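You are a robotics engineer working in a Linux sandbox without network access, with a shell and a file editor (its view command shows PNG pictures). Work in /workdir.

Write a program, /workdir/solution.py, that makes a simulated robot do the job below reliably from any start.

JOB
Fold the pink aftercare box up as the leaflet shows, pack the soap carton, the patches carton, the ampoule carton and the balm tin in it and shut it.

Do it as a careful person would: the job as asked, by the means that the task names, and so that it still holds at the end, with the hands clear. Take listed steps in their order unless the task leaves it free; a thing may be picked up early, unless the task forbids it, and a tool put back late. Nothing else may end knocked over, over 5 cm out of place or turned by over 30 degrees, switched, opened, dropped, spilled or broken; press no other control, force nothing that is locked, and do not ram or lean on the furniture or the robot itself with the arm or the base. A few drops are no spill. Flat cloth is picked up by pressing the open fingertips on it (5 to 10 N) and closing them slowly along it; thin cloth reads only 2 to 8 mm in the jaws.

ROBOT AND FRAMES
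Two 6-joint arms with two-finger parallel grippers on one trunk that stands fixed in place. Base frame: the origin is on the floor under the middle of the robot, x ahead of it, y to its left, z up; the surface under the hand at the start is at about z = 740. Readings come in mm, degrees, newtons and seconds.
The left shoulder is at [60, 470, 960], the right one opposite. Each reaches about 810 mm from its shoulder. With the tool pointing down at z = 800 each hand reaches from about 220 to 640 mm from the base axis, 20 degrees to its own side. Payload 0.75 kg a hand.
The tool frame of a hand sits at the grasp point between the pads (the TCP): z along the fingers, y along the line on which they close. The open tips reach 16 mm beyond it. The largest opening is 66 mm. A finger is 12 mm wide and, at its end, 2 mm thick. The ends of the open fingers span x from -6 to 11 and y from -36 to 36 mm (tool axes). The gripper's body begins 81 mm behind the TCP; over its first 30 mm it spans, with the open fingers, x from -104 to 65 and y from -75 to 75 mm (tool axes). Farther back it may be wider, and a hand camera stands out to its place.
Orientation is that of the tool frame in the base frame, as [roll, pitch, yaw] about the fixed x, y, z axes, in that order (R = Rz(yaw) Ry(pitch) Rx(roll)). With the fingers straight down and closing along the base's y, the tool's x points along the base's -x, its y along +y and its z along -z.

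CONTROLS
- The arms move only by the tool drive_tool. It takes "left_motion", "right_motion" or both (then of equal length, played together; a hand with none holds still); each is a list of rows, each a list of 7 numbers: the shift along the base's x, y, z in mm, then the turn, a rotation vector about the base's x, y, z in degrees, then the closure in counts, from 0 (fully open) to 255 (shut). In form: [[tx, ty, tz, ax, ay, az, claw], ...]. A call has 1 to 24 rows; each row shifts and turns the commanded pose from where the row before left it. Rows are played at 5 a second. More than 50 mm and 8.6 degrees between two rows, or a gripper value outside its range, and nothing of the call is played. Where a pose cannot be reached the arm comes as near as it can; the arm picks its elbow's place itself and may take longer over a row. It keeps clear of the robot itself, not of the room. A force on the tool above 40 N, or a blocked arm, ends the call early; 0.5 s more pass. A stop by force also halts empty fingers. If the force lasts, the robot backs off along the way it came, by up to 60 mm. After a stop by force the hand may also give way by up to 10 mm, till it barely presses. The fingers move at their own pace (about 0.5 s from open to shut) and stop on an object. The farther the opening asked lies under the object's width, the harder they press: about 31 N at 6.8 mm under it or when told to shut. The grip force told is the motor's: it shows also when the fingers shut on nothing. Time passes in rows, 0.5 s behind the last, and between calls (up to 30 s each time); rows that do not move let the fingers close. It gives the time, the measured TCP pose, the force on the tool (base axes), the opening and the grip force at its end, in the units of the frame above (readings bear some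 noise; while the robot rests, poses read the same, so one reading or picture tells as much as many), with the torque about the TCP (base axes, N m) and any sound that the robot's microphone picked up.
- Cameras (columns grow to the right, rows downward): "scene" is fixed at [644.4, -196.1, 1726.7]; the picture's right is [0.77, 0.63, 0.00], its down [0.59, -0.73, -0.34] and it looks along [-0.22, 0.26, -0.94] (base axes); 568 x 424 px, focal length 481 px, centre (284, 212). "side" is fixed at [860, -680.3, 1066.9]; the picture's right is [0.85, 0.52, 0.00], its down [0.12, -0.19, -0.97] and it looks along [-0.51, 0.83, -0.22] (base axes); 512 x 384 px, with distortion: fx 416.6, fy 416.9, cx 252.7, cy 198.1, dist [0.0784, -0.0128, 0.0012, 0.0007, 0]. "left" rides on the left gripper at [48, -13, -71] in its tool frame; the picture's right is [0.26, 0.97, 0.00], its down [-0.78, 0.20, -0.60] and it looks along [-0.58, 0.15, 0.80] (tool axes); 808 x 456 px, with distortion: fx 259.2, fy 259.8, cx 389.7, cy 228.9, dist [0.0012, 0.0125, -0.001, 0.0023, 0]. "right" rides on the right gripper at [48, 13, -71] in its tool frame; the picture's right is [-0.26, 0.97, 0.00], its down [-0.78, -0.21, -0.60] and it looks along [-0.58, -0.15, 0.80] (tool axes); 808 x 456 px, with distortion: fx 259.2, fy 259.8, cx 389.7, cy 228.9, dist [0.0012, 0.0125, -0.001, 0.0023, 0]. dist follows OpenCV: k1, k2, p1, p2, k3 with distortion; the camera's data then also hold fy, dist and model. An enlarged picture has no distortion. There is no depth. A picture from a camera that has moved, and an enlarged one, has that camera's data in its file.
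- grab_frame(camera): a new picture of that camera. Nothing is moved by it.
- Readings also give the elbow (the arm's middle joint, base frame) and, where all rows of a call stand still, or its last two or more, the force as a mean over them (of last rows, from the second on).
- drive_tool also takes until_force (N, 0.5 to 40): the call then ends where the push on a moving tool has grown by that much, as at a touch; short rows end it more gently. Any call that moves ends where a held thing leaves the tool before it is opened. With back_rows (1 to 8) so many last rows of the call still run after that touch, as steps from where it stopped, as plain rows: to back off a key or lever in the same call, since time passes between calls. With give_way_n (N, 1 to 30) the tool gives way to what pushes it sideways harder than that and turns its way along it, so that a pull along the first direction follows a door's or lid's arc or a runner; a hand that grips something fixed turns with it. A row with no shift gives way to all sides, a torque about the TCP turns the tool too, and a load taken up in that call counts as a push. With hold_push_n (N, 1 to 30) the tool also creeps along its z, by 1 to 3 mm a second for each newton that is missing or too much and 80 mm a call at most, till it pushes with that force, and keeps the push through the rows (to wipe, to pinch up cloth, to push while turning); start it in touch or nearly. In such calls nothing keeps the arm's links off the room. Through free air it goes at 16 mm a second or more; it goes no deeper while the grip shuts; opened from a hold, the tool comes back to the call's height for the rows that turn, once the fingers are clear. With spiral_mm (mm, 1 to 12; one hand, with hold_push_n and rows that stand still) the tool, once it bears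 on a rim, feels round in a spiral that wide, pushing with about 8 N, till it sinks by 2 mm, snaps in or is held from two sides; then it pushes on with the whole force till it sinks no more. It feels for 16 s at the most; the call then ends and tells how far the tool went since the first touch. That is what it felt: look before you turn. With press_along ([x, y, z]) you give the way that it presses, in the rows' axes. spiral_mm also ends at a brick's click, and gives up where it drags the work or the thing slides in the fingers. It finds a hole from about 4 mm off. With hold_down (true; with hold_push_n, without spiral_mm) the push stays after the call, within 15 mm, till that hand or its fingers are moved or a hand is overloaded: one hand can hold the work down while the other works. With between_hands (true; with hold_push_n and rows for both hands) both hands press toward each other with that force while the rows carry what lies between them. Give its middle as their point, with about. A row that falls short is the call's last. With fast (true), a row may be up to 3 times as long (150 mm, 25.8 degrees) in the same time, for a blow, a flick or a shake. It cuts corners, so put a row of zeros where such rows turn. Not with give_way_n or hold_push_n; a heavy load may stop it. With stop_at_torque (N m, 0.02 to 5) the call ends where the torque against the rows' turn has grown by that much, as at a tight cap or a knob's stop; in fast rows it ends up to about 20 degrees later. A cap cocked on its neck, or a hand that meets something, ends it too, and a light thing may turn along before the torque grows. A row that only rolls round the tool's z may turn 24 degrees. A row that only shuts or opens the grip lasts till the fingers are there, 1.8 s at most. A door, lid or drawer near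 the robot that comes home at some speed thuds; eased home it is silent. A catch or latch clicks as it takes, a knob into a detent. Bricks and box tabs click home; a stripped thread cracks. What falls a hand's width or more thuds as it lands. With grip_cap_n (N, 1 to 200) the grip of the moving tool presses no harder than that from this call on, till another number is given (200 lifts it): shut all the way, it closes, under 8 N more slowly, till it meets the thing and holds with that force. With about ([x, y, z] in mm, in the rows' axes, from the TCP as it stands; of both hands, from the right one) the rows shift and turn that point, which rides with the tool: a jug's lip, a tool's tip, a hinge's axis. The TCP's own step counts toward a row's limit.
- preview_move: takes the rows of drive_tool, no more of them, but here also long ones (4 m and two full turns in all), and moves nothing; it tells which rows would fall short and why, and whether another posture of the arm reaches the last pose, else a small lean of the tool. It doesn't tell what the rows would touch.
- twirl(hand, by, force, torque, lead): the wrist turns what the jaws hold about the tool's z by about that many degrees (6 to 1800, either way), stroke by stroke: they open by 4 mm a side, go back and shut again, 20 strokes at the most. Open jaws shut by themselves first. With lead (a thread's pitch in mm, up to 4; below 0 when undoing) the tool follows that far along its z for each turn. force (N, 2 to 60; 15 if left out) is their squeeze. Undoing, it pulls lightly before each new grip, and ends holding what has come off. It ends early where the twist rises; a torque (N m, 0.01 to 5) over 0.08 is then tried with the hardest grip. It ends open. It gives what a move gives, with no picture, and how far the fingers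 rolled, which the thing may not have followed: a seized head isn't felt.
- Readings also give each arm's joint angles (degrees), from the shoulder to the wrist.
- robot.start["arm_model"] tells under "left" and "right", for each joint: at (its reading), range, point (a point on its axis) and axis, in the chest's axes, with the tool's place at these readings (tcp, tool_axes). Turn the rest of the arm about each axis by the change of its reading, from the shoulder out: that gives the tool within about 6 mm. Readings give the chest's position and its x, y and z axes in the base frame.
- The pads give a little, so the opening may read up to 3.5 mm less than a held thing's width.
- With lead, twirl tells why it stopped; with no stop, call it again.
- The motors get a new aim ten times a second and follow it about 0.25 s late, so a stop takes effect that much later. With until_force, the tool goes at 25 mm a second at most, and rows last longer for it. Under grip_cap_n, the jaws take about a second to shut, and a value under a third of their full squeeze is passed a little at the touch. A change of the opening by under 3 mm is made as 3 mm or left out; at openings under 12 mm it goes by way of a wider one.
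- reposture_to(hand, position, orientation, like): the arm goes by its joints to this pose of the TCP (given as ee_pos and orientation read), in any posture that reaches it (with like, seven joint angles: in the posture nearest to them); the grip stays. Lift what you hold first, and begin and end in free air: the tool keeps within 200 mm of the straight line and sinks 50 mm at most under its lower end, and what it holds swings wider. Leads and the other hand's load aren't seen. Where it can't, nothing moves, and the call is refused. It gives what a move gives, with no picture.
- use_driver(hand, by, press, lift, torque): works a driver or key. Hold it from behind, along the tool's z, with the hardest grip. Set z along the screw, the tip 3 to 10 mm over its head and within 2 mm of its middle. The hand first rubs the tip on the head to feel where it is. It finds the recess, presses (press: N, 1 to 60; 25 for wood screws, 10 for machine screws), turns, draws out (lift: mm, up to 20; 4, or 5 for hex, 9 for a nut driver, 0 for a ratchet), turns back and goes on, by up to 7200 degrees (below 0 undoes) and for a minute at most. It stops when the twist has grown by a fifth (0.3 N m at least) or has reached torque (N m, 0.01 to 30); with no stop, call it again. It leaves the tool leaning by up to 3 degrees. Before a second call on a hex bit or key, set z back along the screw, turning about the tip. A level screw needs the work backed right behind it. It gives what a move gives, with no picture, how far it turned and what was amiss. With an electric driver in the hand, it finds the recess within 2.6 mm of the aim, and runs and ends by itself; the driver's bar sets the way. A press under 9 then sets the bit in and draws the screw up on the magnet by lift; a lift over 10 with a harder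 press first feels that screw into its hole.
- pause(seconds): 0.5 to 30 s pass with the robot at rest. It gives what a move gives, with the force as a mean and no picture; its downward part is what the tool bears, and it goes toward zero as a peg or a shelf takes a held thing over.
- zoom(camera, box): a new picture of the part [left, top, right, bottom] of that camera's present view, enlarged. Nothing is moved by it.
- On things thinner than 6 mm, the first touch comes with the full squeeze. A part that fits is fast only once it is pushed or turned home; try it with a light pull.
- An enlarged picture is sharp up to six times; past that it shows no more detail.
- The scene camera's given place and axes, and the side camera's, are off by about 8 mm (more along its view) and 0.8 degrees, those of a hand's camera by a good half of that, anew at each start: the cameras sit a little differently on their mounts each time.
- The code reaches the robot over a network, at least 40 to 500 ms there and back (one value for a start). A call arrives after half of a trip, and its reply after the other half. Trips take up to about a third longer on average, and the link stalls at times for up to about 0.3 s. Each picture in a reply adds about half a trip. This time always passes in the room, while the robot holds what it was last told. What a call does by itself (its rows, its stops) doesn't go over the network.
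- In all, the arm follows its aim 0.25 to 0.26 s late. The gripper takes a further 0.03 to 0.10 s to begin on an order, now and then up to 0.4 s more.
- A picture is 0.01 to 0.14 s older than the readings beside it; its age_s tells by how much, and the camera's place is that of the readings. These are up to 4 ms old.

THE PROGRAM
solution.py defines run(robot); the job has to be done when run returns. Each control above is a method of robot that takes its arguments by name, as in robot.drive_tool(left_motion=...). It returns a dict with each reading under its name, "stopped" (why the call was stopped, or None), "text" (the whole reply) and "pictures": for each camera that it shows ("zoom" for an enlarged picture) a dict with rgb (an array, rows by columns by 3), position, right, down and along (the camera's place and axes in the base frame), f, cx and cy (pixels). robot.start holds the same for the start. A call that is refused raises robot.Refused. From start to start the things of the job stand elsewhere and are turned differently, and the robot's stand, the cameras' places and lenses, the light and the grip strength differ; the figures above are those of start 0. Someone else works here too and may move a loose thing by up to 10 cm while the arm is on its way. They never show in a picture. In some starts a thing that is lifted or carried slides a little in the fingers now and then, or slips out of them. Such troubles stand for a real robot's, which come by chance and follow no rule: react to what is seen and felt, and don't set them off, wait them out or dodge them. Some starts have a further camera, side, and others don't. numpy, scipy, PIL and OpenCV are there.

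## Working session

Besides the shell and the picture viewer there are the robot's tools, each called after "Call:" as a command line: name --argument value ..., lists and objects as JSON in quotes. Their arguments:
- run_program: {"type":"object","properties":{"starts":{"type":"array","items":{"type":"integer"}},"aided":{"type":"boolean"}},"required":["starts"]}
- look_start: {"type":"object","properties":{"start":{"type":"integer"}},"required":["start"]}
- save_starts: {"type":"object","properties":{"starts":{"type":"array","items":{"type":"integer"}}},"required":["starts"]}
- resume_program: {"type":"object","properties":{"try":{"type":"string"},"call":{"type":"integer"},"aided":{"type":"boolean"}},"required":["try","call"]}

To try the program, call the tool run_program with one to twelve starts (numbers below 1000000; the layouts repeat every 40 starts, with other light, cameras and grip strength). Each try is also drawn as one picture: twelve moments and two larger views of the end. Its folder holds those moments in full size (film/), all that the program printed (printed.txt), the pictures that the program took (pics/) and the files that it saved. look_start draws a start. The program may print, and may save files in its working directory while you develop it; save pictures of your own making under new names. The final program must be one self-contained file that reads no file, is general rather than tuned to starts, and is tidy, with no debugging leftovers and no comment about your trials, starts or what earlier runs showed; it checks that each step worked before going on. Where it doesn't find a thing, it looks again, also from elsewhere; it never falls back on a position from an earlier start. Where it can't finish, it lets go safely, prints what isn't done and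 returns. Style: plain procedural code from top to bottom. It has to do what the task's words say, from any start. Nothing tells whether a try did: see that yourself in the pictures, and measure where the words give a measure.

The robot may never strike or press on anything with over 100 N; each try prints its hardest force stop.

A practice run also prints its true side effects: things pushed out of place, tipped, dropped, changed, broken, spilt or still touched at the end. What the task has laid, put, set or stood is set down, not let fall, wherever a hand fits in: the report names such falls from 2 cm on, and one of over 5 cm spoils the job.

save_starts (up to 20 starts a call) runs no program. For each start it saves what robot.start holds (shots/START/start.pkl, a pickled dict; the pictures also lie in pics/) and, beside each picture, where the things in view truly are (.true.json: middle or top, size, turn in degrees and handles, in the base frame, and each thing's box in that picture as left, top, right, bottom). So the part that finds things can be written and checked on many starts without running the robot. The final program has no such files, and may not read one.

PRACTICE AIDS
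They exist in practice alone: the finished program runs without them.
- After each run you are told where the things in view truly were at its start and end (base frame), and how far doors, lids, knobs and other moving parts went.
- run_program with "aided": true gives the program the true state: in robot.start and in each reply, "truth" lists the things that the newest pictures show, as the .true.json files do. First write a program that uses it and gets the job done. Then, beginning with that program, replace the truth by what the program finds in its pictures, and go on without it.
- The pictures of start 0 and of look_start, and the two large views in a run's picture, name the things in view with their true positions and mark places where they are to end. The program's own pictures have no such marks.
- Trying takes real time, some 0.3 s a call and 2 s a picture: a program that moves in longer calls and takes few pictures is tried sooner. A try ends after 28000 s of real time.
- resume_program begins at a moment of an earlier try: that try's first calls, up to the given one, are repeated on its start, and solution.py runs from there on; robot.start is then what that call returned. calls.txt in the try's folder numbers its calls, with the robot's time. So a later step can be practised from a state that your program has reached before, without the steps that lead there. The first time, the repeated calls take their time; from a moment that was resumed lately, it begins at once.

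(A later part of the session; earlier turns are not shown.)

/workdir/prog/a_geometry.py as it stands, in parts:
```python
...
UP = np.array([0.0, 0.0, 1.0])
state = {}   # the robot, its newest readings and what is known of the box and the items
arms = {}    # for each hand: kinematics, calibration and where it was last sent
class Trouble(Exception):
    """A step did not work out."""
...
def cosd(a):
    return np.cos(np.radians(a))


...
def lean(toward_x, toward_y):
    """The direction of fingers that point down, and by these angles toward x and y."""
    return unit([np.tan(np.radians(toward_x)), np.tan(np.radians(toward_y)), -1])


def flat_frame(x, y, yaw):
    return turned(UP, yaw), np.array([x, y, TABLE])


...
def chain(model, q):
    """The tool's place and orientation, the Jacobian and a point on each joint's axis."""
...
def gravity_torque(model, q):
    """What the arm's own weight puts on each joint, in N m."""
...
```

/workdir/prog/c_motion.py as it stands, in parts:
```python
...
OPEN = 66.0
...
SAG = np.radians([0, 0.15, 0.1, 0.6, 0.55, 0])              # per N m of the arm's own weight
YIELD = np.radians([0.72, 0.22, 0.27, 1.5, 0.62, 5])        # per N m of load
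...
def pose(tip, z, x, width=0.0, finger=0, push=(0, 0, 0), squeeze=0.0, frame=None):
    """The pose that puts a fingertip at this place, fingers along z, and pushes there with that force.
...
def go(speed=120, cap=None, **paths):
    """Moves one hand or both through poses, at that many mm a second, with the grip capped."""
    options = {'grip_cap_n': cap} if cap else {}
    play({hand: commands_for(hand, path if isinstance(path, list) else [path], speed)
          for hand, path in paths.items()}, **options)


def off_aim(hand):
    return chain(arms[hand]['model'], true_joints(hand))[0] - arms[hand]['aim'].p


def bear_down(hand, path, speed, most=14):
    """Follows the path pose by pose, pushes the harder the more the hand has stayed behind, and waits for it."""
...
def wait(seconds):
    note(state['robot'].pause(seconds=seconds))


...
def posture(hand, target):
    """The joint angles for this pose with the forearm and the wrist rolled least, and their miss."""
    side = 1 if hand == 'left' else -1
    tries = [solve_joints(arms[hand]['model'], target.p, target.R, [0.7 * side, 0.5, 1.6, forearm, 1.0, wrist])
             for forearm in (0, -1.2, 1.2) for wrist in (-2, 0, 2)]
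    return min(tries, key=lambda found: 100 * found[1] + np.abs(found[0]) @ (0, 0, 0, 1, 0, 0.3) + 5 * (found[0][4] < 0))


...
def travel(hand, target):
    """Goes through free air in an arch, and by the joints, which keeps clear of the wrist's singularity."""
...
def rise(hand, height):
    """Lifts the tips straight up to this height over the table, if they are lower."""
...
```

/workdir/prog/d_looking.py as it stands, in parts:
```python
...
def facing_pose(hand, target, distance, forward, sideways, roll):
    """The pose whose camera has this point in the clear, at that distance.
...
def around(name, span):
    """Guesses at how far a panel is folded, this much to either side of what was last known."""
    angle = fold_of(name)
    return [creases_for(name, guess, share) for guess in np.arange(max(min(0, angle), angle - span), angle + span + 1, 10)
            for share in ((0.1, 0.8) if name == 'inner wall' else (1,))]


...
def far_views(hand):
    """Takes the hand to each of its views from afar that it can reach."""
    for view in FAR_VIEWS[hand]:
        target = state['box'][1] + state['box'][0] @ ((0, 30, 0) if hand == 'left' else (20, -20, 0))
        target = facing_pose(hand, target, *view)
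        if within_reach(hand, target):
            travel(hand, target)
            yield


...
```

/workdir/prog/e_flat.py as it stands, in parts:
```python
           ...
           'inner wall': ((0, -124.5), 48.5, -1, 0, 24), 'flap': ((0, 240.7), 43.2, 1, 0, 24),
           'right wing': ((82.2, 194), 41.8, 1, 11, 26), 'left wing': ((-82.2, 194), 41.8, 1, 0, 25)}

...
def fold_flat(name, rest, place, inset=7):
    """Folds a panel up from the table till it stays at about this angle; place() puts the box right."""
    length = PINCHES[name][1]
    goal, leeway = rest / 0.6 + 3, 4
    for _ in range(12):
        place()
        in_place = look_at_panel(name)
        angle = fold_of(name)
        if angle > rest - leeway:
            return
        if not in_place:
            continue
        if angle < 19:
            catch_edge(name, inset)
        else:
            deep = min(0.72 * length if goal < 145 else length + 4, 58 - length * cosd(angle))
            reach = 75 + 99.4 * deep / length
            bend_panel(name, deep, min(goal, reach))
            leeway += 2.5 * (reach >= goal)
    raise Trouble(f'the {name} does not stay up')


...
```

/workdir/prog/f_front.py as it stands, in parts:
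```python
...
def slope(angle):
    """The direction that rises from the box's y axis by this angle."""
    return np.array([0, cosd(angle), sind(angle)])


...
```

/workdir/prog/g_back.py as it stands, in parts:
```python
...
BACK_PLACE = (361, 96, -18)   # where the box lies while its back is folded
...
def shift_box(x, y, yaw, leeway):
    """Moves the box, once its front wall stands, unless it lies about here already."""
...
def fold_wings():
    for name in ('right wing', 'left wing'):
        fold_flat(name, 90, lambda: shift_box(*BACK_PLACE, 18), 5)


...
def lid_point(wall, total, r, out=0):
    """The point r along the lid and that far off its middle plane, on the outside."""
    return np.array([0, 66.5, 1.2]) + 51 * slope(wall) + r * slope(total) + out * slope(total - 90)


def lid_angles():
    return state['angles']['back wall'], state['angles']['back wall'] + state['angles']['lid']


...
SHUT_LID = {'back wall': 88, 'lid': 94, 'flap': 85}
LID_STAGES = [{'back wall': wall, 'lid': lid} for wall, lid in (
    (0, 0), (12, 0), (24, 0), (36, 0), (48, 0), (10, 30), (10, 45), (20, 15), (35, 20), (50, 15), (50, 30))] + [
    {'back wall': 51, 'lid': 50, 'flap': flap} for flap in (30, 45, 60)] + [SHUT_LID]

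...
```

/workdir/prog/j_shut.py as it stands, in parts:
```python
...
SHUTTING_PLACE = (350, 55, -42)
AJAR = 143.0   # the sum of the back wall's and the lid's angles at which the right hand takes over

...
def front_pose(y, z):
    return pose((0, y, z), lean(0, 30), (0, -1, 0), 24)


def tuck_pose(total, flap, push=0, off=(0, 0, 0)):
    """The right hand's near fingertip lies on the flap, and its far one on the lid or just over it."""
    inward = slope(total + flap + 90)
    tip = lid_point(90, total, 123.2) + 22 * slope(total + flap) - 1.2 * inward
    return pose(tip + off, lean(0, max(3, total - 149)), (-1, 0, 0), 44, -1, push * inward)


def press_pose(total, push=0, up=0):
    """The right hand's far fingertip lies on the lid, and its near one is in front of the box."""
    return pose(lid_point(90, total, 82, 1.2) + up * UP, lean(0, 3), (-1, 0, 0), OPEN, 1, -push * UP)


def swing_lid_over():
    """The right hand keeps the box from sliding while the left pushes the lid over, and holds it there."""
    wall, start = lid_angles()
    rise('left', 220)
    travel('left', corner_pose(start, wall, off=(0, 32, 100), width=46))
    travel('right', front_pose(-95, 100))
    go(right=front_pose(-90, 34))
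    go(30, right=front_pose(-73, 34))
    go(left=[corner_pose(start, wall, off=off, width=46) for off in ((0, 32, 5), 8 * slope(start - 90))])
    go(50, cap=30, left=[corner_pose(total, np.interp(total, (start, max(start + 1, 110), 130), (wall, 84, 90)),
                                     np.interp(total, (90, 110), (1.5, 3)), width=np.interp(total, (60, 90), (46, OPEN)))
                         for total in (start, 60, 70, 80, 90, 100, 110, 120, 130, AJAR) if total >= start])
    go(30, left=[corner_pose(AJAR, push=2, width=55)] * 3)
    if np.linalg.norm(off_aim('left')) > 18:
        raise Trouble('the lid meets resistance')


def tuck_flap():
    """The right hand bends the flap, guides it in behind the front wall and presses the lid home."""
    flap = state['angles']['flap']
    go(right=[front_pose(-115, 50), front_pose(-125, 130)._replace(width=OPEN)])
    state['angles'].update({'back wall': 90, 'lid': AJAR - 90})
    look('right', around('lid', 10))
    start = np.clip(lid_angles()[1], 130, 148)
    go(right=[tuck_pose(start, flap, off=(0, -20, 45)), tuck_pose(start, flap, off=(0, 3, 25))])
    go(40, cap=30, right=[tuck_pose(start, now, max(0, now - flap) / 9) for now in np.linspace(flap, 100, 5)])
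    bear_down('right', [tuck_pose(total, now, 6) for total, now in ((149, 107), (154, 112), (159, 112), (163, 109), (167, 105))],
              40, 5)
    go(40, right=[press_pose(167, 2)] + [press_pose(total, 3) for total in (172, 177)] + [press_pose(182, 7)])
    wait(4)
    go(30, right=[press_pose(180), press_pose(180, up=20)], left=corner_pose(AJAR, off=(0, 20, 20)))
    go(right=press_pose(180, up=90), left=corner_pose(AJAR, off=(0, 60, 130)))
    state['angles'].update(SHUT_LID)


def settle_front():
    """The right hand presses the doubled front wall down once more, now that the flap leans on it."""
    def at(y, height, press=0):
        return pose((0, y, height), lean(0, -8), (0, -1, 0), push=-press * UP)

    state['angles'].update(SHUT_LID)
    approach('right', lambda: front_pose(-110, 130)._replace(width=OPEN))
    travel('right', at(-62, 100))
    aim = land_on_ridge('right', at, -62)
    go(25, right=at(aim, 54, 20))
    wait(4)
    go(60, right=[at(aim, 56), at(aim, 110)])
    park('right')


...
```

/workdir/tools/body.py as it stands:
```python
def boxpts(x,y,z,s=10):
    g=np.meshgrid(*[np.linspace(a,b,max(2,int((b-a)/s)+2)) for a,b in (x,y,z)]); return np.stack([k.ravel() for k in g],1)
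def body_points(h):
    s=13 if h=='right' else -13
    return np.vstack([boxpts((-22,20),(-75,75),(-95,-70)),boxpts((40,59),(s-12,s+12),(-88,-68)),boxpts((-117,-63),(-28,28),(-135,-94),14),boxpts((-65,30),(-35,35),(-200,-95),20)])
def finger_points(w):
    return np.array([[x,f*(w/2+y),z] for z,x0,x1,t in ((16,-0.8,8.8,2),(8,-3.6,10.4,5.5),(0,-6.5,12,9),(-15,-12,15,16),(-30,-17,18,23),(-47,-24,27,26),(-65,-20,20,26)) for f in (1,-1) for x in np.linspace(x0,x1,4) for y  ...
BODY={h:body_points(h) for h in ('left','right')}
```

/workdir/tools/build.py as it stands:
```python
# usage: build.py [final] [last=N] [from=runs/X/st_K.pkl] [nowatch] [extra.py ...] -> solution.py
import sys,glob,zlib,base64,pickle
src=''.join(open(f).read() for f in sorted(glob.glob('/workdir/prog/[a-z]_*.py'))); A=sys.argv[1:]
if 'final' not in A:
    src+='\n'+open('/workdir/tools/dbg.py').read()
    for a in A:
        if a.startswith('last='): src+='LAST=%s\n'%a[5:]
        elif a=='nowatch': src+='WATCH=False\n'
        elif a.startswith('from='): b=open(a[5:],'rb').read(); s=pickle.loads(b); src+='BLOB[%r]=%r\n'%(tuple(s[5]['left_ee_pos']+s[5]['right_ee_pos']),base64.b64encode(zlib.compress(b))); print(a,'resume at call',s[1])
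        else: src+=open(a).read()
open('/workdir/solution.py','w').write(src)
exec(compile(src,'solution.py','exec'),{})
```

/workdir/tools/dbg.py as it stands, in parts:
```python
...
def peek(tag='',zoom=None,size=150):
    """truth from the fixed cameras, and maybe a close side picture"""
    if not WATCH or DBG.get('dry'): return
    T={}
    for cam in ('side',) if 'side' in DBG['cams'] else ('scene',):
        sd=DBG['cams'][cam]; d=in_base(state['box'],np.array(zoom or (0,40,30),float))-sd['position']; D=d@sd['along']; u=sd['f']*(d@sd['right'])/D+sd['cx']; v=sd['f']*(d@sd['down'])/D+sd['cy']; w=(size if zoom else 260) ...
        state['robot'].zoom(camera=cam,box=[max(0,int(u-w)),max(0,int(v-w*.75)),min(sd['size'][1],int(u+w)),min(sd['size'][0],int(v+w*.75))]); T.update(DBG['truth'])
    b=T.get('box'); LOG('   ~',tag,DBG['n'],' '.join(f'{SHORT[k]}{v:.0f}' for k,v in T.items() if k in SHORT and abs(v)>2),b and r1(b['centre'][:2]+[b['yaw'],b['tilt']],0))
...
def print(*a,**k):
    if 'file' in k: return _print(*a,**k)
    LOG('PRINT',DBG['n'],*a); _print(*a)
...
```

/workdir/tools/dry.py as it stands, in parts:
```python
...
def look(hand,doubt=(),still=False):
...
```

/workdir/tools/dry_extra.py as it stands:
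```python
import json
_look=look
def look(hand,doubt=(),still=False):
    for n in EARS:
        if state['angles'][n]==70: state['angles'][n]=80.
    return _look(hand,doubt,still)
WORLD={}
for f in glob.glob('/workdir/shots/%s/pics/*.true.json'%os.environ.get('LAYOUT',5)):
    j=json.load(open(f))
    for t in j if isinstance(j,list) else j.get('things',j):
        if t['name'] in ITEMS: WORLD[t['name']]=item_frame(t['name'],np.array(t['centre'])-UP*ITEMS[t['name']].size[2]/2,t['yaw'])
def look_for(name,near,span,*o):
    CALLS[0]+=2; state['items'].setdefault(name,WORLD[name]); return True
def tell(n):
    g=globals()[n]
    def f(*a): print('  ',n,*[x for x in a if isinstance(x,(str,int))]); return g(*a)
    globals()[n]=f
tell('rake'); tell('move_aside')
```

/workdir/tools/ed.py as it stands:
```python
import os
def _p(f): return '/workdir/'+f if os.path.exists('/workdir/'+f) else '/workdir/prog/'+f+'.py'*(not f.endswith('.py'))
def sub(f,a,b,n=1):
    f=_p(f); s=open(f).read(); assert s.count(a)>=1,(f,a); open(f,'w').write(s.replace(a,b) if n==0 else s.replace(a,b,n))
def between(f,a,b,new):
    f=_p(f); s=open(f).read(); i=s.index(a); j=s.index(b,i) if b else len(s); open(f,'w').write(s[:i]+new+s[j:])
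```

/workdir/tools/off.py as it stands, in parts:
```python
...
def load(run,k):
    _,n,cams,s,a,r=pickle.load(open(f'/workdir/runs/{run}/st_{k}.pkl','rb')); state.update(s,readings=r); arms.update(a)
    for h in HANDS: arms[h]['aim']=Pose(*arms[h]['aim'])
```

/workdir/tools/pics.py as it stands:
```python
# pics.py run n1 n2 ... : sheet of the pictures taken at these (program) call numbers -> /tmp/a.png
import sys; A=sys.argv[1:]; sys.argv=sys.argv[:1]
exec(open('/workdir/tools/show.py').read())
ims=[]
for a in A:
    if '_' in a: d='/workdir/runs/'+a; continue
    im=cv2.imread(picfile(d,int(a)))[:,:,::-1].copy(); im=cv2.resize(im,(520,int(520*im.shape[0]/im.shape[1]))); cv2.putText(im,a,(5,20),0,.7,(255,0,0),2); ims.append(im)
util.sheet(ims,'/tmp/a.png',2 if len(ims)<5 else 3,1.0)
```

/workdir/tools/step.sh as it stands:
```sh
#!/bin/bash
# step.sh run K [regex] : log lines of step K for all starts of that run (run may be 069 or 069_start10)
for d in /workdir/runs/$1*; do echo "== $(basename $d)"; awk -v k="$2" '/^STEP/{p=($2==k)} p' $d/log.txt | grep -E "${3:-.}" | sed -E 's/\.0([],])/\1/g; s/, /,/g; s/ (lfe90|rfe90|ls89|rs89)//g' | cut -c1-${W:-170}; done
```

```bash
cd /workdir && cat > /tmp/e.py <<'EOF'
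exec(open('tools/ed.py').read())
between('j_shut',"AJAR = 143.0","def tuck_pose",'''AJAR = 148.0   # the sum of the back wall's and the lid's angles at which the right hand takes over


def corner_pose(wall, total, r, width, push=0, off=(0, 0, 0)):
    """The left hand's front finger lies on the lid, r from its crease, and its rear one behind the back wall."""
    tilt = np.interp(total, (50, 100, AJAR), (40, 46, 48))
    out = 2.5 + max(0, (123 - r) * np.tan(np.radians(115 - tilt - total))) * (total < 100)
    return pose(lid_point(wall, total, r, out) + off, lean(0, -tilt), (-1, 0, 0), width, -1, push * slope(total + 90))


def backing_pose(push, off=(0, 0, 0)):
    """The left hand keeps the lid ajar, and pushes the back wall toward the front with this force."""
    return pose(lid_point(90, AJAR, 44, 2.5) + off, lean(0, -48), (-1, 0, 0), 56, -1, (0, -push, -2))


def backstop_pose(y, z=38, push=0):
    return pose((0, y, z), lean(-20, 42), (0, -1, 0), 24, push=(0, push, 0))


def front_view():
    return pose((0, -120, 130), lean(0, 30), (0, -1, 0), OPEN)


''')
between('j_shut',"def swing_lid_over():","def settle_front",'''def swing_lid_over():
    """The right hand keeps the box from sliding while the left stands the back wall up and bends the lid over."""
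    wall, start = lid_angles()
    lid = start - wall
    # once the lid's crease is soft, the push has to come close to it, or the wings land on the back ears
    soft = lid > 20
    rising = [(now, now + lid, np.interp(now + lid, (85, 100), (85, 10)) if soft else 85,
               12 if soft else np.interp(now + lid, (60, 90), (46, OPEN))) for now in np.linspace(wall, 90, 7)]
    bending = [] if soft else [(90, total, r, OPEN, push) for total, r, push in (
        (110, 70, 5), (122, 56, 6), (135, 46, 6), (AJAR, 44, 5))]
    rise('left', 220)
    travel('left', corner_pose(*rising[0], off=(0, 32, 150)))
    travel('right', backstop_pose(-90, 110))
    go(right=backstop_pose(-88))
    go(30, right=backstop_pose(-73))
    go(left=[corner_pose(*rising[0], off=off) for off in ((0, 32, 5), 8 * slope(start - 90))])
    go(50, cap=30, left=[corner_pose(*stage, np.interp(stage[0], (wall, 90), (1, 2.5 + soft))) for stage in rising])
    go(40, left=[corner_pose(*stage) for stage in bending] + [backing_pose(4)] * 2, right=backstop_pose(-73, push=4))
    if off_aim('left')[2] > 9:
        raise Trouble('the lid meets resistance')
    wait(3)
    go(30, left=[backing_pose(0.5)] * 3, right=backstop_pose(-73, push=1))
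    go(right=[backstop_pose(-100, 45), backstop_pose(-125, 80), front_view()])
    state['angles'].update({'back wall': 90, 'lid': AJAR - 90})
    if not look('right', around('lid', 20) + LID_STAGES[-7:]) or lid_angles()[1] < 134:
        raise Trouble('the lid has slipped from under the left hand')


def tuck_flap():
    """The right hand bends the flap, guides it in behind the front wall and presses the lid home."""
    start, flap, backing = lid_angles()[1], state['angles']['flap'], arms['left']['aim']
    go(right=[tuck_pose(start, flap, off=(0, -20, 45)), tuck_pose(start, flap, off=(0, 2, 25)), tuck_pose(start, flap, off=(0, 0, 5))])
    for now in np.linspace(flap, 104, 4)[1:]:
        push = (now - flap) / 8
        go(40, cap=30, right=tuck_pose(start, now, push), left=backing._replace(load=backing_pose(0.9 * push).load))
    bear_down('right', [tuck_pose(total, now, 7) for total, now in ((150, 110), (155, 113), (159, 113), (163, 109), (167, 105))
                        if total > start], 40, 5)
    go(40, right=[press_pose(167, 2)] + [press_pose(total, 3) for total in (172, 177)] + [press_pose(182, 7)],
       left=backing._replace(load=backing_pose(2).load))
    wait(4)
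    go(30, right=[press_pose(180), press_pose(180, up=20)], left=backing_pose(0, (0, 25, 20))._replace(width=OPEN))
    go(right=press_pose(180, up=90), left=backing_pose(0, (0, 60, 130))._replace(width=OPEN))
    state['angles'].update(SHUT_LID)


''')
sub('j_shut',"lambda: front_pose(-110, 130)._replace(width=OPEN)","front_view",0)
sub('g_back',"(35, 20), (50, 15), (50, 30))] + [","(35, 20), (50, 15), (50, 30), (38, 38))] + [")
sub('g_back',"for flap in (30, 45, 60)]","for flap in (30, 45, 60, 80)]")
sub('j_shut',"LID_STAGES[-7:]","LID_STAGES")
sub('d_looking',"        target = facing_pose(hand, target, *view)","        target = facing_pose(hand, target + 70 * UP * (state['angles']['back wall'] > 15), *view)")
EOF
python /tmp/e.py; python tools/dry.py 2>&1 | cut -c1-400 | tail -3;  CMD=1 python tools/dry.py 2>&1 | cut -c1-400 | tail -3; tools/step.sh 089_start44 7 '.' | cut -c1-160 | tail -32 | head -14; grep -n -B8 -A6 end_pinch runs/089_start44/trace.txt | tail -22 | cut -c1-150
```

```text
pack the balm tin 990 set_down<put_in_box<pack r plat=11
shut the lid 1054 travel<swing_lid_over<shut_lid r pitch=7 | swing_lid_over<shut_lid r pitch=9 | swing_lid_over<shut_lid l body=1 | swing_lid_over<shut_lid r plat=14
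calls 1054
pack the balm tin 990 set_down<put_in_box<pack r plat=14
shut the lid 1054 travel<swing_lid_over<shut_lid r pitch=7 | swing_lid_over<shut_lid r pitch=9 | swing_lid_over<shut_lid r plat=19 | tuck_flap<shut_lid r hands=15 | tuck_flap<shut_lid l hands=15 | bear_down<tuck_flap<shut_lid r hands=13
calls 1054
 look 453 find_box l   177/0.94/0.8 [378,94,-17] err [-4,6,1] nudge 0.2 rw=68(nan)
 look 457 fold_flat l   244/0.98/0.3 [381,89,-17] err [-1,1,1] nudge 0.1 rw=71(71)
   ~ bend_panel 465 rw150 rbe84 lbe87 iw96 [382,88,-18,0]
   bend_panel 467 right wing 44.5 153.0 ->  
 look 471 hold_front r   117/0.99/1.2 [377,89,-17] err [-3,1,0] nudge 0.2 
 look 482 fold_flat l   184/0.99/0.6 [364,96,-18] err [-0,3,0] nudge 0.3 rw=91(90)
 look 486 fold_flat l   102/1.00/2.0 [365,95,-17] err [1,2,1] nudge 0.1 lw=1(1)
   shut_on_edge 491 left wing 5 -> 44.9 
   ~ catch_edge 494 lw52 lbe87 rw90 rbe84 [363,93,-18,0]
   catch_edge 496 left wing 5 ->  
 look 499 fold_flat l FAILED wide 24/0.28/3.0 [365,95,-17] err [-41,16,3] nudge 0.0 lw=62(28)
PRINT 499 Could not crease the wings: the box is not to be seen from near
 look 508 find_box l FAILED wide 9/0.06/6.4 [365,95,-17] err [152,-223,143] nudge 0.0 lw=26(28)
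 look 511 find_box l FAILED wide 19/0.22/2.5 [365,95,-17] err [70,-169,159] nudge 0.0 lw=26(28)
390-469 travel  r [29.9,-62.5,132.2] off [-3.1,0.5,2.2] F [-4,-12,-1] w 65.5/66 g 0.1
391-470 look  l [-109,167.4,244.8] off [-1.7,0.2,0.8] F [6,-1,1] w 65.8/66 g 0.1 r [30.1,-61.9,132.2] off [-2.9,1.1,2.2] F [-5,-14,-0] w 65.5/66 g 0.1
392-472 hold_front  r [31.6,-65.3,76.9] off [-1.4,-2.2,-3.1] F [-2,-6,0] w 30.7/30 g 0.1
393-473 hold_front  r [31.3,-65.4,12.9] off [-1.7,-2.3,-2.1] F [-0,-2,2] w 30.7/30 g 0.0
394-474 hold_front  r [30.4,-66.5,9.8] off [-2.5,-3.3,-5.2] F [-2,-5,2] w 8.9/9 g 13.7
--
404-485 look  l [-41.2,193.4,93.6] off [-1,-0.6,-0.6] F [1,0,2] w 65.8/66 g 0.2 r [75.8,-371,243.2] off [-2.6,-1.2,-0.8] F [3,5,1] w 66.0/66 g 0.1
405-487 level_tilt  l [-106.7,194.7,14.7] off [-2.6,0.7,2.8] F [-5,-1,2] w 54.0/54 g 0.1
406-488 level_tilt  l [-104.1,194,4.4] off [-0.1,0.1,0.5] F [-0,-0,16] w 54.2/54 g 0.3
407-489 level_tilt  l [-105,193.6,3.6] off [-1,-0.3,-0.9] F [5,-1,6] w 53.5/54 g 0.1
408-490 shut_on_edge  l [-106.7,193.9,1.5] off [-2.6,-0.1,0.4] F [-4,0,24] w 54.5/54 g 1.0
409-491 shut_on_edge  l [-102.2,194,3.1] off [-1.6,0.1,0.4] F [-3,-0,21] w 44.9/47 g 11.2
410-492 catch_edge  l [-95.8,194.1,19.2] off [-4.4,0,1] F [-10,2,21] w 39.8/42 g 11.8
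411-493 catch_edge  l [-95.8,194.1,19.2] off [-4.4,0,1] F [-10,2,20] w 39.6/42 g 11.9 r [72.1,-371.2,243.3] off [-2.6,-1.2,-0.7] F [3,5,1] w 66.0/66 g
412:495 end_pinch  l [-110.6,194.4,15.3] off [-0.4,0.4,2] F [5,-0,-3] w 65.8/66 g 0.1
413:496 end_pinch  l [-109.4,195.4,84.1] off [0.7,1.4,-0.1] F [2,-0,-4] w 65.8/66 g 0.1
414-497 travel  l [-42.4,194.7,95.9] off [-2.2,0.6,1.6] F [-6,1,-0] w 65.8/66 g 0.0
415-498 look  l [-42.1,194.6,95.7] off [-1.8,0.5,1.5] F [-6,0,0] w 65.8/66 g 0.0 r [72.1,-371.2,243.3] off [-2.6,-1.2,-0.7] F [3,5,1] w 66.0/66 g 0.0
416-500 ease_off  l [-41.9,194.3,96] off [0.2,-0.3,0.3] F [-1,-1,-2] w 65.8/66 g 0.1 r [71.2,-372.3,242.9] off [-0.9,-1.1,-0.4] F [3,5,1] w 66.0/66 g 
417-501 travel  r [74.8,-368.5,244.5] off [0.2,1.3,0.6] F [-4,-4,-3] w 66.0/66 g 0.0
418-502 withdraw  l [-38.5,193.8,151.3] off [0.3,-0.3,0.5] F [-0,-1,-4] w 65.8/66 g 0.0
419-503 rise  l [-38.9,193.6,152.4] off [-0.1,-0.5,0.6] F [0,-1,-4] w 65.8/66 g 0.0
```

```bash
cd /workdir && python tools/pics.py 089_start44 494 499 508 511; tools/step.sh 089_start44 7 '.' | cut -c1-160 | head -16
```

```text
== 089_start44
STEP 7 crease the wings call 388 t 897
 look 391 fold_flat l   231/0.97/0.5 [361,96,-17] err [-0,3,0] nudge 0.2 rw=-0(0)
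   shut_on_edge 396 right wing 5 -> 49.9 
   ~ catch_edge 399 rw24 rbe84 lbe87 [357,93,-16,0]
   catch_edge 401 right wing 5 ->  
 look 404 fold_flat l   180/0.97/0.4 [355,95,-15] err [1,2,1] nudge 0.1 rw=8(9)
   shut_on_edge 409 right wing 5 -> 47.8 
   ~ catch_edge 412 rw61 rbe84 lbe87 [356,90,-14,0]
   catch_edge 414 right wing 5 ->  
 look 417 fold_flat l   193/0.98/0.4 [353,97,-15] err [0,3,0] nudge 0.1 rw=19(33)
   shut_on_edge 422 right wing 5 -> 25.2 
   catch_edge 426 right wing 5 ->  
 look 429 fold_flat l   182/0.90/0.5 [365,96,-16] err [1,1,0] nudge 0.3 rw=-9(71)
   shut_on_edge 434 right wing 5 -> 15.8 
   catch_edge 438 right wing 5 ->  
```

View /tmp/a.png

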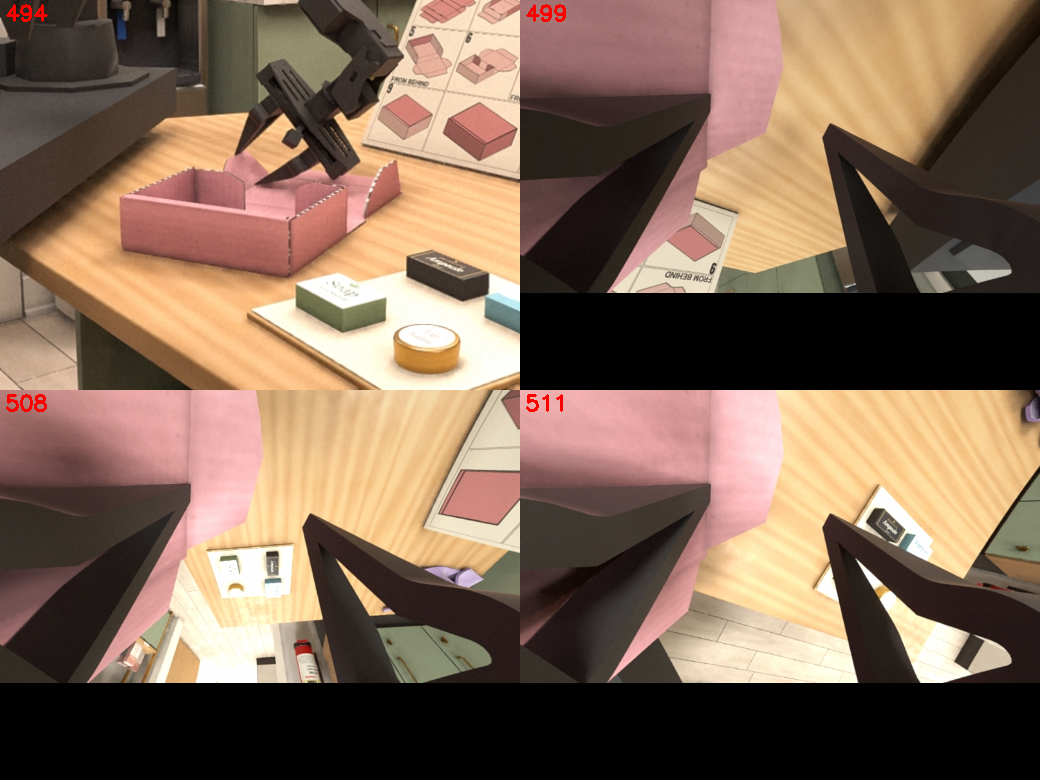

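```bash
cd /workdir && cat tools/off.py tools/body.py; cat > /tmp/t.py <<'EOF'
exec(open('tools/off.py').read()); exec(open('tools/body.py').read())
from scipy.spatial.distance import cdist
load('089_start45',15); state['box']=flat_frame(*SHUTTING_PLACE)
def cmd(h,P):
    q=posture(h,P)[0]; M=arms[h]['model']; tq=chain(M,q)[2].T@P.load; w=gravity_torque(M,q)
    return chain(M,q+YIELD*tq-SAG*w)[:2]
def pts(h,P):
    p,R=cmd(h,P); L=np.vstack([BODY[h],finger_points(P.width)]); return L,L@R.T+p
for push in (0,3,6):
  for T,f in ((148,104),(155,113),(163,109),(167,105)):
    a,A=pts('left',backing_pose(push)); b,B=pts('right',tuck_pose(T,f,7)); D=cdist(A,B); i,j=np.unravel_index(D.argmin(),D.shape); print(push,T,D.min().round(),a[i].round(),b[j].round())
for lx in (-20,-30,-40):
  for ly in (35,42):
    P=pose((0,-80,38),lean(lx,ly),(0,-1,0),24); q=posture('right',P)[0]; a=np.vstack([BODY['right'],finger_points(24)])@P.R.T+P.p
    print(lx,ly,np.degrees(q).round(),np.hypot(np.maximum(a[:,0]-190,0),np.maximum(a[:,2]-833,0)).min().round(),a[:,2].min().round())
EOF
python /tmp/t.py; grep -h -A1 "out of reach" runs/089*/log.txt | head
```

```text
# exec this, then load(run,k): program state of a step, offline
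import sys,glob,pickle,numpy as np
for f_ in sorted(glob.glob('/workdir/prog/[a-z]_*.py')): exec(open(f_).read())
np.set_printoptions(precision=2,suppress=True,linewidth=200)
def load(run,k):
    _,n,cams,s,a,r=pickle.load(open(f'/workdir/runs/{run}/st_{k}.pkl','rb')); state.update(s,readings=r); arms.update(a)
    for h in HANDS: arms[h]['aim']=Pose(*arms[h]['aim'])
def boxpts(x,y,z,s=10):
    g=np.meshgrid(*[np.linspace(a,b,max(2,int((b-a)/s)+2)) for a,b in (x,y,z)]); return np.stack([k.ravel() for k in g],1)
def body_points(h):
    s=13 if h=='right' else -13
    return np.vstack([boxpts((-22,20),(-75,75),(-95,-70)),boxpts((40,59),(s-12,s+12),(-88,-68)),boxpts((-117,-63),(-28,28),(-135,-94),14),boxpts((-65,30),(-35,35),(-200,-95),20)])
def finger_points(w):
    return np.array([[x,f*(w/2+y),z] for z,x0,x1,t in ((16,-0.8,8.8,2),(8,-3.6,10.4,5.5),(0,-6.5,12,9),(-15,-12,15,16),(-30,-17,18,23),(-47,-24,27,26),(-65,-20,20,26)) for f in (1,-1) for x in np.linspace(x0,x1,4) for y in (0,t)])
BODY={h:body_points(h) for h in ('left','right')}
0 148 29.0 [-22. -75. -78.] [-14.  75. -70.]
0 155 26.0 [ -4. -34.   8.] [-1. 24. 16.]
0 163 26.0 [ -1. -30.  16.] [ 2. 24. 16.]
0 167 27.0 [ -1. -30.  16.] [-1. 24. 16.]
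3 148 21.0 [ -6. -37.   0.] [-1. 24. 16.]
3 155 16.0 [ -6. -37.   0.] [-1. 24. 16.]
3 163 17.0 [ -4. -34.   8.] [-1. 24. 16.]
3 167 17.0 [ -1. -30.  16.] [ 2. 24. 16.]
6 148 11.0 [-12. -44. -15.] [-4. 28.  8.]
6 155 6.0 [ -6. -37.   0.] [-1. 24. 16.]
6 163 7.0 [ -4. -34.   8.] [ 2. 24. 16.]
6 167 8.0 [ -1. -30.  16.] [ 2. 24. 16.]
-20 35 [ 59.  32. 110.  81.  10. -61.] 35.0 771.0
-20 42 [  60.   32.  114.  144.   12. -122.] 27.0 770.0
-30 35 [ 54.  33. 109.  89.  22. -67.] 46.0 769.0
-30 42 [ 56.  33. 114. 120.  21. -96.] 36.0 768.0
-40 35 [ 50.  37. 107.  89.  34. -65.] 56.0 767.0
-40 42 [ 51.  36. 112. 108.  32. -83.] 48.0 767.0
```

```bash
cd /workdir && cat > /tmp/e.py <<'EOF'
exec(open('tools/ed.py').read())
between('j_shut',"def backing_pose(","def backstop_pose",'''def backing_pose(r, push=0, off=(0, 0, 0)):
    """The left hand's front finger keeps the lid ajar, and its rear one pushes on the back wall with this force."""
    tip = lid_point(90, AJAR, r, 2.5)
    return pose(tip + off, lean(0, -48), (-1, 0, 0), (68.5 - tip[1]) / cosd(48), -1, (0, -push, -100 / r))


''')
sub('j_shut',"lean(-20, 42)","lean(-35, 40)")
sub('j_shut',"[backing_pose(4)]","[backing_pose(44, 4)]")
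sub('j_shut',"[backing_pose(0.5)]","[backing_pose(44, 0.5)]")
sub('j_shut',"start, flap, backing = lid_angles()[1], state['angles']['flap'], arms['left']['aim']","start, flap = lid_angles()[1], state['angles']['flap']")
between('j_shut',"    for now in np.linspace(flap, 104, 4)","    bear_down",'''    for share in (0.33, 0.67, 1):
        go(40, cap=30, right=tuck_pose(start, flap + share * (104 - flap), 6.5 * share),
           left=backing_pose(44 - 24 * share, 5.5 * share))
''')
sub('j_shut',"left=backing._replace(load=backing_pose(2).load))","left=backing_pose(20, 2, (0, 0, 3)))")
sub('j_shut',"backing_pose(0, (0, 25, 20))._replace(width=OPEN)","backing_pose(44, off=(0, 25, 20))")
sub('j_shut',"backing_pose(0, (0, 60, 130))._replace(width=OPEN)","backing_pose(44, off=(0, 60, 130))")
sub('e_flat',"41.8, 1, 0, 25)","41.8, 1, 0, 22)")
sub('g_back',"shift_box(*BACK_PLACE, 18), 5)","shift_box(*BACK_PLACE, 18))")
sub('e_flat',"if angle < 19:","if angle < 15:")
EOF
python /tmp/e.py; python tools/dry.py 2>&1 | cut -c1-400 | tail -2;  CMD=1 python tools/dry.py 2>&1 | cut -c1-400 | tail -2
cat > exp/peekshut.py <<'EOF'
TRIES=2
_go=go
def go(speed=120,cap=None,**paths):
    f=sys._getframe(1).f_code.co_name
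    _go(speed,cap,**paths)
    if f=='swing_lid_over' and speed<=50 and 'left' in paths: peek(f,(0,20,70),170)
    if f in('tuck_flap','bear_down'): peek(f,(0,-10,60),140)
EOF
python tools/build.py from=runs/073_start19/st_15.pkl exp/peekshut.py
```

```text
shut the lid 1054 swing_lid_over<shut_lid l body=1
calls 1054
shut the lid 1054 bear_down<tuck_flap<shut_lid r hands=30
calls 1054
from=runs/073_start19/st_15.pkl resume at call 826
```

Call:
resume_program --try "073_start19" --call 826 --aided true

```text
start 19: the program ran to its end; ended at 1790 s after 114 calls; force stops 0; side effects: none; picture: runs/090_start19/film.png
truly, at the start (base frame, mm): pink aftercare box middle [367.0, 133.0, 741.0], turned -46.0 degrees; soap carton middle [457.0, -101.0, 758.0], turned -43.0 degrees; pink aftercare box inside top [368.0, 134.0, 743.0], turned -46.0 degrees; patches carton middle [605.0, -89.0, 757.0], turned -43.0 degrees; ampoule carton middle [533.0, -20.0, 757.0], turned -43.0 degrees; balm tin middle [530.0, -169.0, 757.0], turned -43.0 degrees; pink aftercare box right front ear middle [377.0, -12.0, 741.0], turned to -0.0 degrees (shut 90.0, open 0.0); pink aftercare box left side middle [290.0, 214.0, 741.0], turned to -0.0 degrees (shut 90.0, open 0.0); pink aftercare box front wall middle [300.0, 69.0, 741.0], turned to -0.0 degrees (shut 90.0, open 0.0); pink aftercare box left front ear middle [223.0, 150.0, 741.0], turned to -0.0 degrees (shut 90.0, open 0.0); pink aftercare box wall top middle [279.0, 49.0, 741.0], turned to -0.0 degrees (shut 90.0, open 0.0); pink aftercare box back wall middle [434.0, 196.0, 741.0], turned to -0.0 degrees (shut 90.0, open 0.0); pink aftercare box left back ear middle [357.0, 277.0, 741.0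], turned to 0.0 degrees (shut 90.0, open 0.0); pink aftercare box inner wall middle [259.0, 30.0, 741.0], turned to -0.0 degrees (shut 90.0, open 0.0); pink aftercare box right side middle [444.0, 52.0, 741.0], turned to -0.0 degrees (shut 90.0, open 0.0); aftercare board middle [531.0, -95.0, 744.0], turned -43.0 degrees
truly, at the end (base frame, mm): pink aftercare box middle [343.0, 43.0, 741.0], turned -42.0 degrees; soap carton middle [333.0, 86.0, 753.0], turned -40.0 degrees; pink aftercare box inside top [345.0, 44.0, 743.0], turned -42.0 degrees; patches carton middle [391.0, 38.0, 752.0], turned -41.0 degrees; ampoule carton middle [358.0, 0.0, 752.0], turned -41.0 degrees; balm tin middle [307.0, 50.0, 752.0], turned -31.0 degrees; pink aftercare box left back ear middle [343.0, 129.0, 767.0], turned to 89.4 degrees (shut 90.0, open 0.0); pink aftercare box left lid wing middle [285.0, 101.0, 774.0], turned to 87.8 degrees (shut 90.0, open 0.0); pink aftercare box left side middle [279.0, 101.0, 767.0], turned to 89.3 degrees (shut 90.0, open 0.0); pink aftercare box back wall middle [389.0, 93.0, 767.0], turned to 87.5 degrees (shut 90.0, open 0.0); pink aftercare box lid middle [348.0, 48.0, 793.0], turned to 92.3 degrees (shut 90.0, open 0.0); pink aftercare box right front ear middle [344.0, -43.0, 767.0], turned to 89.6 degrees (shut 90.0, open 0.0); pink aftercare box right back ear middle [429.0, 51.0, 767.0], turned to 89.4 degrees (shut 90.0, open 0.0); pink aftercare box left front ear middle [258.0, 34.0, 767.0], turned to 89.6 degrees (shut 90.0, open 0.0); pink aftercare box wall top middle [301.0, -5.0, 793.0], turned to 77.9 degrees (shut 90.0, open 0.0); pink aftercare box lid flap middle [307.0, 2.0, 772.0], turned to 87.4 degrees (shut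 90.0, open 0.0)
truly, parts that move: pink aftercare box right front ear turns from 90 (shut) to 0 (open) degrees: -0 at the start, -20.1 to 134.8 on the way, 89.6 at the end; pink aftercare box left side turns from 90 (shut) to 0 (open) degrees: -0 at the start, -0 to 139 on the way, 89.3 at the end; pink aftercare box front wall turns from 90 (shut) to 0 (open) degrees: -0 at the start, -0.6 to 90.5 on the way, 89.6 at the end; pink aftercare box left front ear turns from 90 (shut) to 0 (open) degrees: -0 at the start, -9.2 to 133.3 on the way, 89.6 at the end; pink aftercare box wall top turns from 90 (shut) to 0 (open) degrees: -0 at the start, -2.2 to 82 on the way, 77.9 at the end; pink aftercare box back wall turns from 90 (shut) to 0 (open) degrees: -0 at the start, -1.6 to 90.6 on the way, 87.5 at the end; pink aftercare box left back ear turns from 90 (shut) to 0 (open) degrees: 0 at the start, -9.2 to 142.3 on the way, 89.4 at the end; pink aftercare box inner wall turns from 90 (shut) to 0 (open) degrees: -0 at the start, -0.1 to 120.5 on the way, 101.1 at the end
Could not shut the lid: the lid meets resistance
```

```bash
cd /workdir; cat tools/l.sh tools/lastpics.py; tools/l.sh '.' 'swing|tuck|bear'
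```

```text
d=$(ls -d /workdir/runs/* | tail -1); grep -E "${1:-snap|PRINT|TEXT}" $d/log.txt | cut -c1-${W:-170}; [ -n "$2" ] && grep -E "$2" $d/trace.txt | cut -c1-110; true
import sys,glob,cv2,numpy as np
sys.path.insert(0,'/workdir/tools'); import util
d=sorted(glob.glob('/workdir/runs/*'))[-1] if len(sys.argv)<3 else '/workdir/runs/'+sys.argv[2]
fs=sorted((f for f in glob.glob(d+'/pics/*zoom*.png')),key=lambda f:int(f.split('/')[-1].split('_')[0]))[-int(sys.argv[1]):]
ims=[]
for f in fs:
    im=cv2.imread(f)[:,:,::-1].copy(); im=cv2.resize(im,(600,int(600*im.shape[0]/im.shape[1]))); cv2.putText(im,f.split('/')[-1][:4],(5,20),0,.7,(255,0,0),2); ims.append(im)
util.sheet(ims,'/tmp/a.png',2,1.0)
STEP 15 shut the lid call 826 t 1602
 look 833 hold_front r   72/0.99/1.2 [315,25,-47] err [-2,4,0] nudge 0.1 
 look 844 shut_lid r   266/0.89/0.6 [346,55,-42] err [-1,5,0] nudge 0.2 iw=96(101) fl=60(53)
 look 848 shut_lid l   163/0.98/1.0 [347,55,-42] err [-0,5,0] nudge 0.5 bw=40(39) lid=3(4) fl=53(53)
   ~ swing_lid_over 855 wt78 fw90 iw101 lid10 rfe90 lfe90 fl53 lw86 rw83 bw90 [348,51,-42,0]
   ~ swing_lid_over 857 wt78 fw90 iw101 lid41 rfe90 bw91 lfe90 lbe90 rbe91 lw86 [352,51,-42,0]
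PRINT 857 Could not shut the lid: the lid meets resistance
 look 868 find_box l   275/0.96/0.9 [360,52,-41] err [8,1,1] nudge 0.3 bw=45(47) lid=20(19) fl=54(53)
 look 873 shut_lid r   249/0.89/0.6 [351,55,-42] err [-1,4,-0] nudge 0.2 iw=96(101) fl=56(53)
 look 877 shut_lid l   214/0.95/0.9 [353,55,-42] err [1,4,0] nudge 0.6 bw=45(47) lid=22(19) fl=52(53)
   ~ swing_lid_over 884 wt78 fw90 iw101 bw90 lid29 rfe90 lfe90 rbe90 lbe90 rw84 [353,51,-43,0]
   ~ swing_lid_over 886 wt78 fw90 iw101 bw90 lid59 rfe90 fl53 rbe91 lbe91 lfe90 [353,52,-42,0]
   ~ swing_lid_over 888 wt78 fw90 iw101 bw90 lid59 rfe90 fl53 rbe91 lbe91 lfe90 [353,52,-42,0]
   ~ swing_lid_over 890 wt78 fw90 iw101 bw90 lid59 rfe90 fl53 rbe90 lbe90 lfe90 [353,52,-42,0]
 look 893 swing_lid_over r   148/0.95/0.6 [353,56,-42] err [-0,4,0] nudge 0.0 bw=91(90) lid=59(60) fl=53(53)
   swing_lid_over 893 ->  
   ~ tuck_flap 895 fl53 bw90 lid60 rbe90 lbe90 wt78 iw101 rw87 lw87 fw90 [353,52,-42,0]
   ~ tuck_flap 897 fl74 bw90 lid60 rbe90 lbe90 wt78 iw101 fw90 rw87 lw87 [351,50,-42,0]
   ~ tuck_flap 899 fl93 bw89 lid63 lbe90 rbe90 wt78 iw101 fw90 rw87 lw87 [350,49,-42,0]
   ~ tuck_flap 901 fl118 bw90 lid62 lbe90 rbe90 wt78 iw101 rw87 fw90 lw87 [350,49,-42,0]
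   ~ bear_down 903 fl123 bw88 lid66 lbe89 rbe89 wt78 iw101 fw90 rw87 lw87 [350,49,-42,0]
   ~ bear_down 905 fl120 bw89 lid66 wt78 lbe90 rbe90 iw101 fw90 rw87 lw87 [350,49,-42,0]
   ~ bear_down 907 fl123 bw88 lid67 wt78 lbe90 rbe90 iw101 fw90 rw87 rfe90 [350,48,-42,0]
   ~ bear_down 909 fl123 bw90 lid68 wt78 lbe90 rbe90 iw101 fw90 rw87 rfe90 [350,48,-42,0]
   ~ bear_down 911 fl122 bw90 lid72 wt78 iw101 lbe90 fw90 rbe90 rfe90 rw87 [350,48,-42,0]
   ~ tuck_flap 913 wt78 bw90 fl92 lid88 iw101 fw90 lbe90 rbe90 rfe90 lfe90 [343,42,-42,0]
   ~ tuck_flap 915 wt78 bw90 fl92 lid88 iw101 fw90 lbe90 rbe90 rfe90 lfe90 [343,42,-42,0]
   ~ tuck_flap 917 wt78 fl90 lid88 bw87 iw101 fw90 rbe89 rfe90 lbe89 lfe90 [343,43,-42,0]
   ~ tuck_flap 919 wt78 lid88 fl90 iw101 fw90 rfe90 rw88 lfe90 lw88 rs89 [343,43,-42,0]
   tuck_flap 919 ->  
 look 923 shut_lid l   76/0.92/2.3 [350,48,-40] err [7,5,2] nudge 0.1 bw=87(87) lid=91(88) fl=85(90)
 look 927 settle_front r   154/0.96/0.6 [343,49,-42] err [-0,6,0] nudge 0.7 iw=96(101) fl=85(90)
   land_on_ridge 930 right -62 -> -61 
   ~ settle_front 933 wt79 fl86 iw101 fw90 lid92 lfe90 rfe90 lw88 ls89 rw88 [343,43,-42,0]
 look 938 shut_lid l   97/0.98/2.3 [351,47,-41] err [8,4,1] nudge 0.1 bw=84(88) lid=95(92) fl=85(87)
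END call 939 t 1790
   ~ end 940 lbe89 lw88 ls89 bw88 lid92 rfe90 rbe89 lfe90 wt78 fl87 [343,43,-42,0]
851 swing_lid_over  r [-0,-87.8,37.8] off [-0.1,0.3,-0.1] F [1,-5,4] w 23.2/24 g 0.0
852 swing_lid_over  r [-0.5,-74.1,35.7] off [-0.5,-1.1,-2.3] F [1,-6,3] w 23.2/24 g 0.2
853 swing_lid_over  l [0.2,208.4,52.3] off [0.2,-0.6,0.6] F [10,5,-3] w 46.2/46 g 0.1
854 swing_lid_over  l [-1.2,81.4,114.3] off [-1,-6.1,0.4] F [9,4,-3] w 64.0/66 g 0.0
856 swing_lid_over  l [2.2,53.9,76.3] off [1.9,4.6,19.7] F [0,8,15] w 55.6/57 g 0.0 r [0.6,-71.3,37.7] off [0.
880 swing_lid_over  r [-0.5,-87.6,37.6] off [-0.5,0.4,-0.4] F [1,-5,3] w 24.2/24 g 0.1
881 swing_lid_over  r [-1.1,-74.3,36] off [-1.1,-1.1,-1.9] F [1,-7,2] w 24.2/24 g 0.0
882 swing_lid_over  l [-1,153.1,106] off [-1,-1,0.5] F [9,4,-2] w 12.4/12 g 0.0
883 swing_lid_over  l [-0.8,70.4,59.1] off [-0.9,1.2,1] F [4,5,3] w 12.4/12 g 0.3
885 swing_lid_over  l [-1.1,54.1,54.7] off [-1.2,4.6,-1.8] F [2,6,4] w 56.4/57 g 0.1 r [-1.2,-72.7,36.5] off [
887 swing_lid_over  l [-1.1,54,54.7] off [-1.1,4.5,-1.8] F [1,6,4] w 56.4/57 g 0.0 r [-1.2,-72.7,36.5] off [-1
889 swing_lid_over  l [-1.2,54.2,54.2] off [-1.3,4.6,-2.3] F [2,1,4] w 56.8/57 g 1.2 r [-1,-74.1,35.5] off [-1
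891 swing_lid_over  r [-0.7,-120,131.3] off [-0.7,-0,1.3] F [2,-3,-1] w 66.0/66 g 0.0
894 tuck_flap  r [-1.8,-40.2,111.3] off [-1.7,-1,-0.9] F [-1,2,2] w 44.0/44 g 0.0
896 tuck_flap  l [-1.5,53.9,53.8] off [-1.5,1.1,-2.3] F [-3,1,5] w 47.2/47 g 0.5 r [-2.2,-36.2,101.5] off [-2.
898 tuck_flap  l [-2.4,56.5,53.1] off [-2.4,0.1,-2.5] F [-6,3,5] w 37.2/36 g 1.1 r [-2.1,-31.6,96.2] off [-2.1
900 tuck_flap  l [-2.8,58.5,53.1] off [-2.6,-1.3,-2] F [-7,6,6] w 28.0/26 g 4.3 r [-2.2,-25.6,94.7] off [-2.2,
902 bear_down  r [-1.8,-23.6,92.4] off [-1.9,1.4,7.8] F [-4,7,2] w 45.2/44 g 3.3
904 bear_down  r [-0.4,-26.2,81.8] off [-0.5,-0.9,-2.8] F [1,-15,4] w 44.6/44 g 1.9
906 bear_down  r [0.9,-24.9,81] off [0.8,2.2,2.8] F [-4,9,0] w 44.6/44 g 1.4
908 bear_down  r [1.7,-27.6,74.4] off [1.7,2.6,2.9] F [-3,8,-0] w 44.4/44 g 1.7
910 bear_down  r [1.9,-29,68.1] off [2,3.8,3.3] F [-3,8,0] w 44.8/44 g 1.6
912 tuck_flap  l [-3.8,56.8,51.3] off [-3.5,-3,-6.8] F [4,1,-2] w 26.4/26 g 0.1 r [1,-49.1,53.4] off [1,-0.6,4
914 tuck_flap  l [-3.8,56.8,51.3] off [-3.5,-3,-6.8] F [3,1,-4] w 26.4/26 g 0.0 r [0.9,-49.1,53.4] off [1,-0.6
916 tuck_flap  l [-2.1,73.9,72.8] off [-2,-0.7,-3.7] F [-0,-0,-4] w 56.2/57 g 0.1 r [1,-48,73.4] off [1.1,0.5,
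918 tuck_flap  l [-2.1,110.3,183] off [-2,0.8,-3.5] F [1,0,-4] w 56.2/57 g 0.0 r [1.2,-48.2,143.3] off [1.2,0.
```

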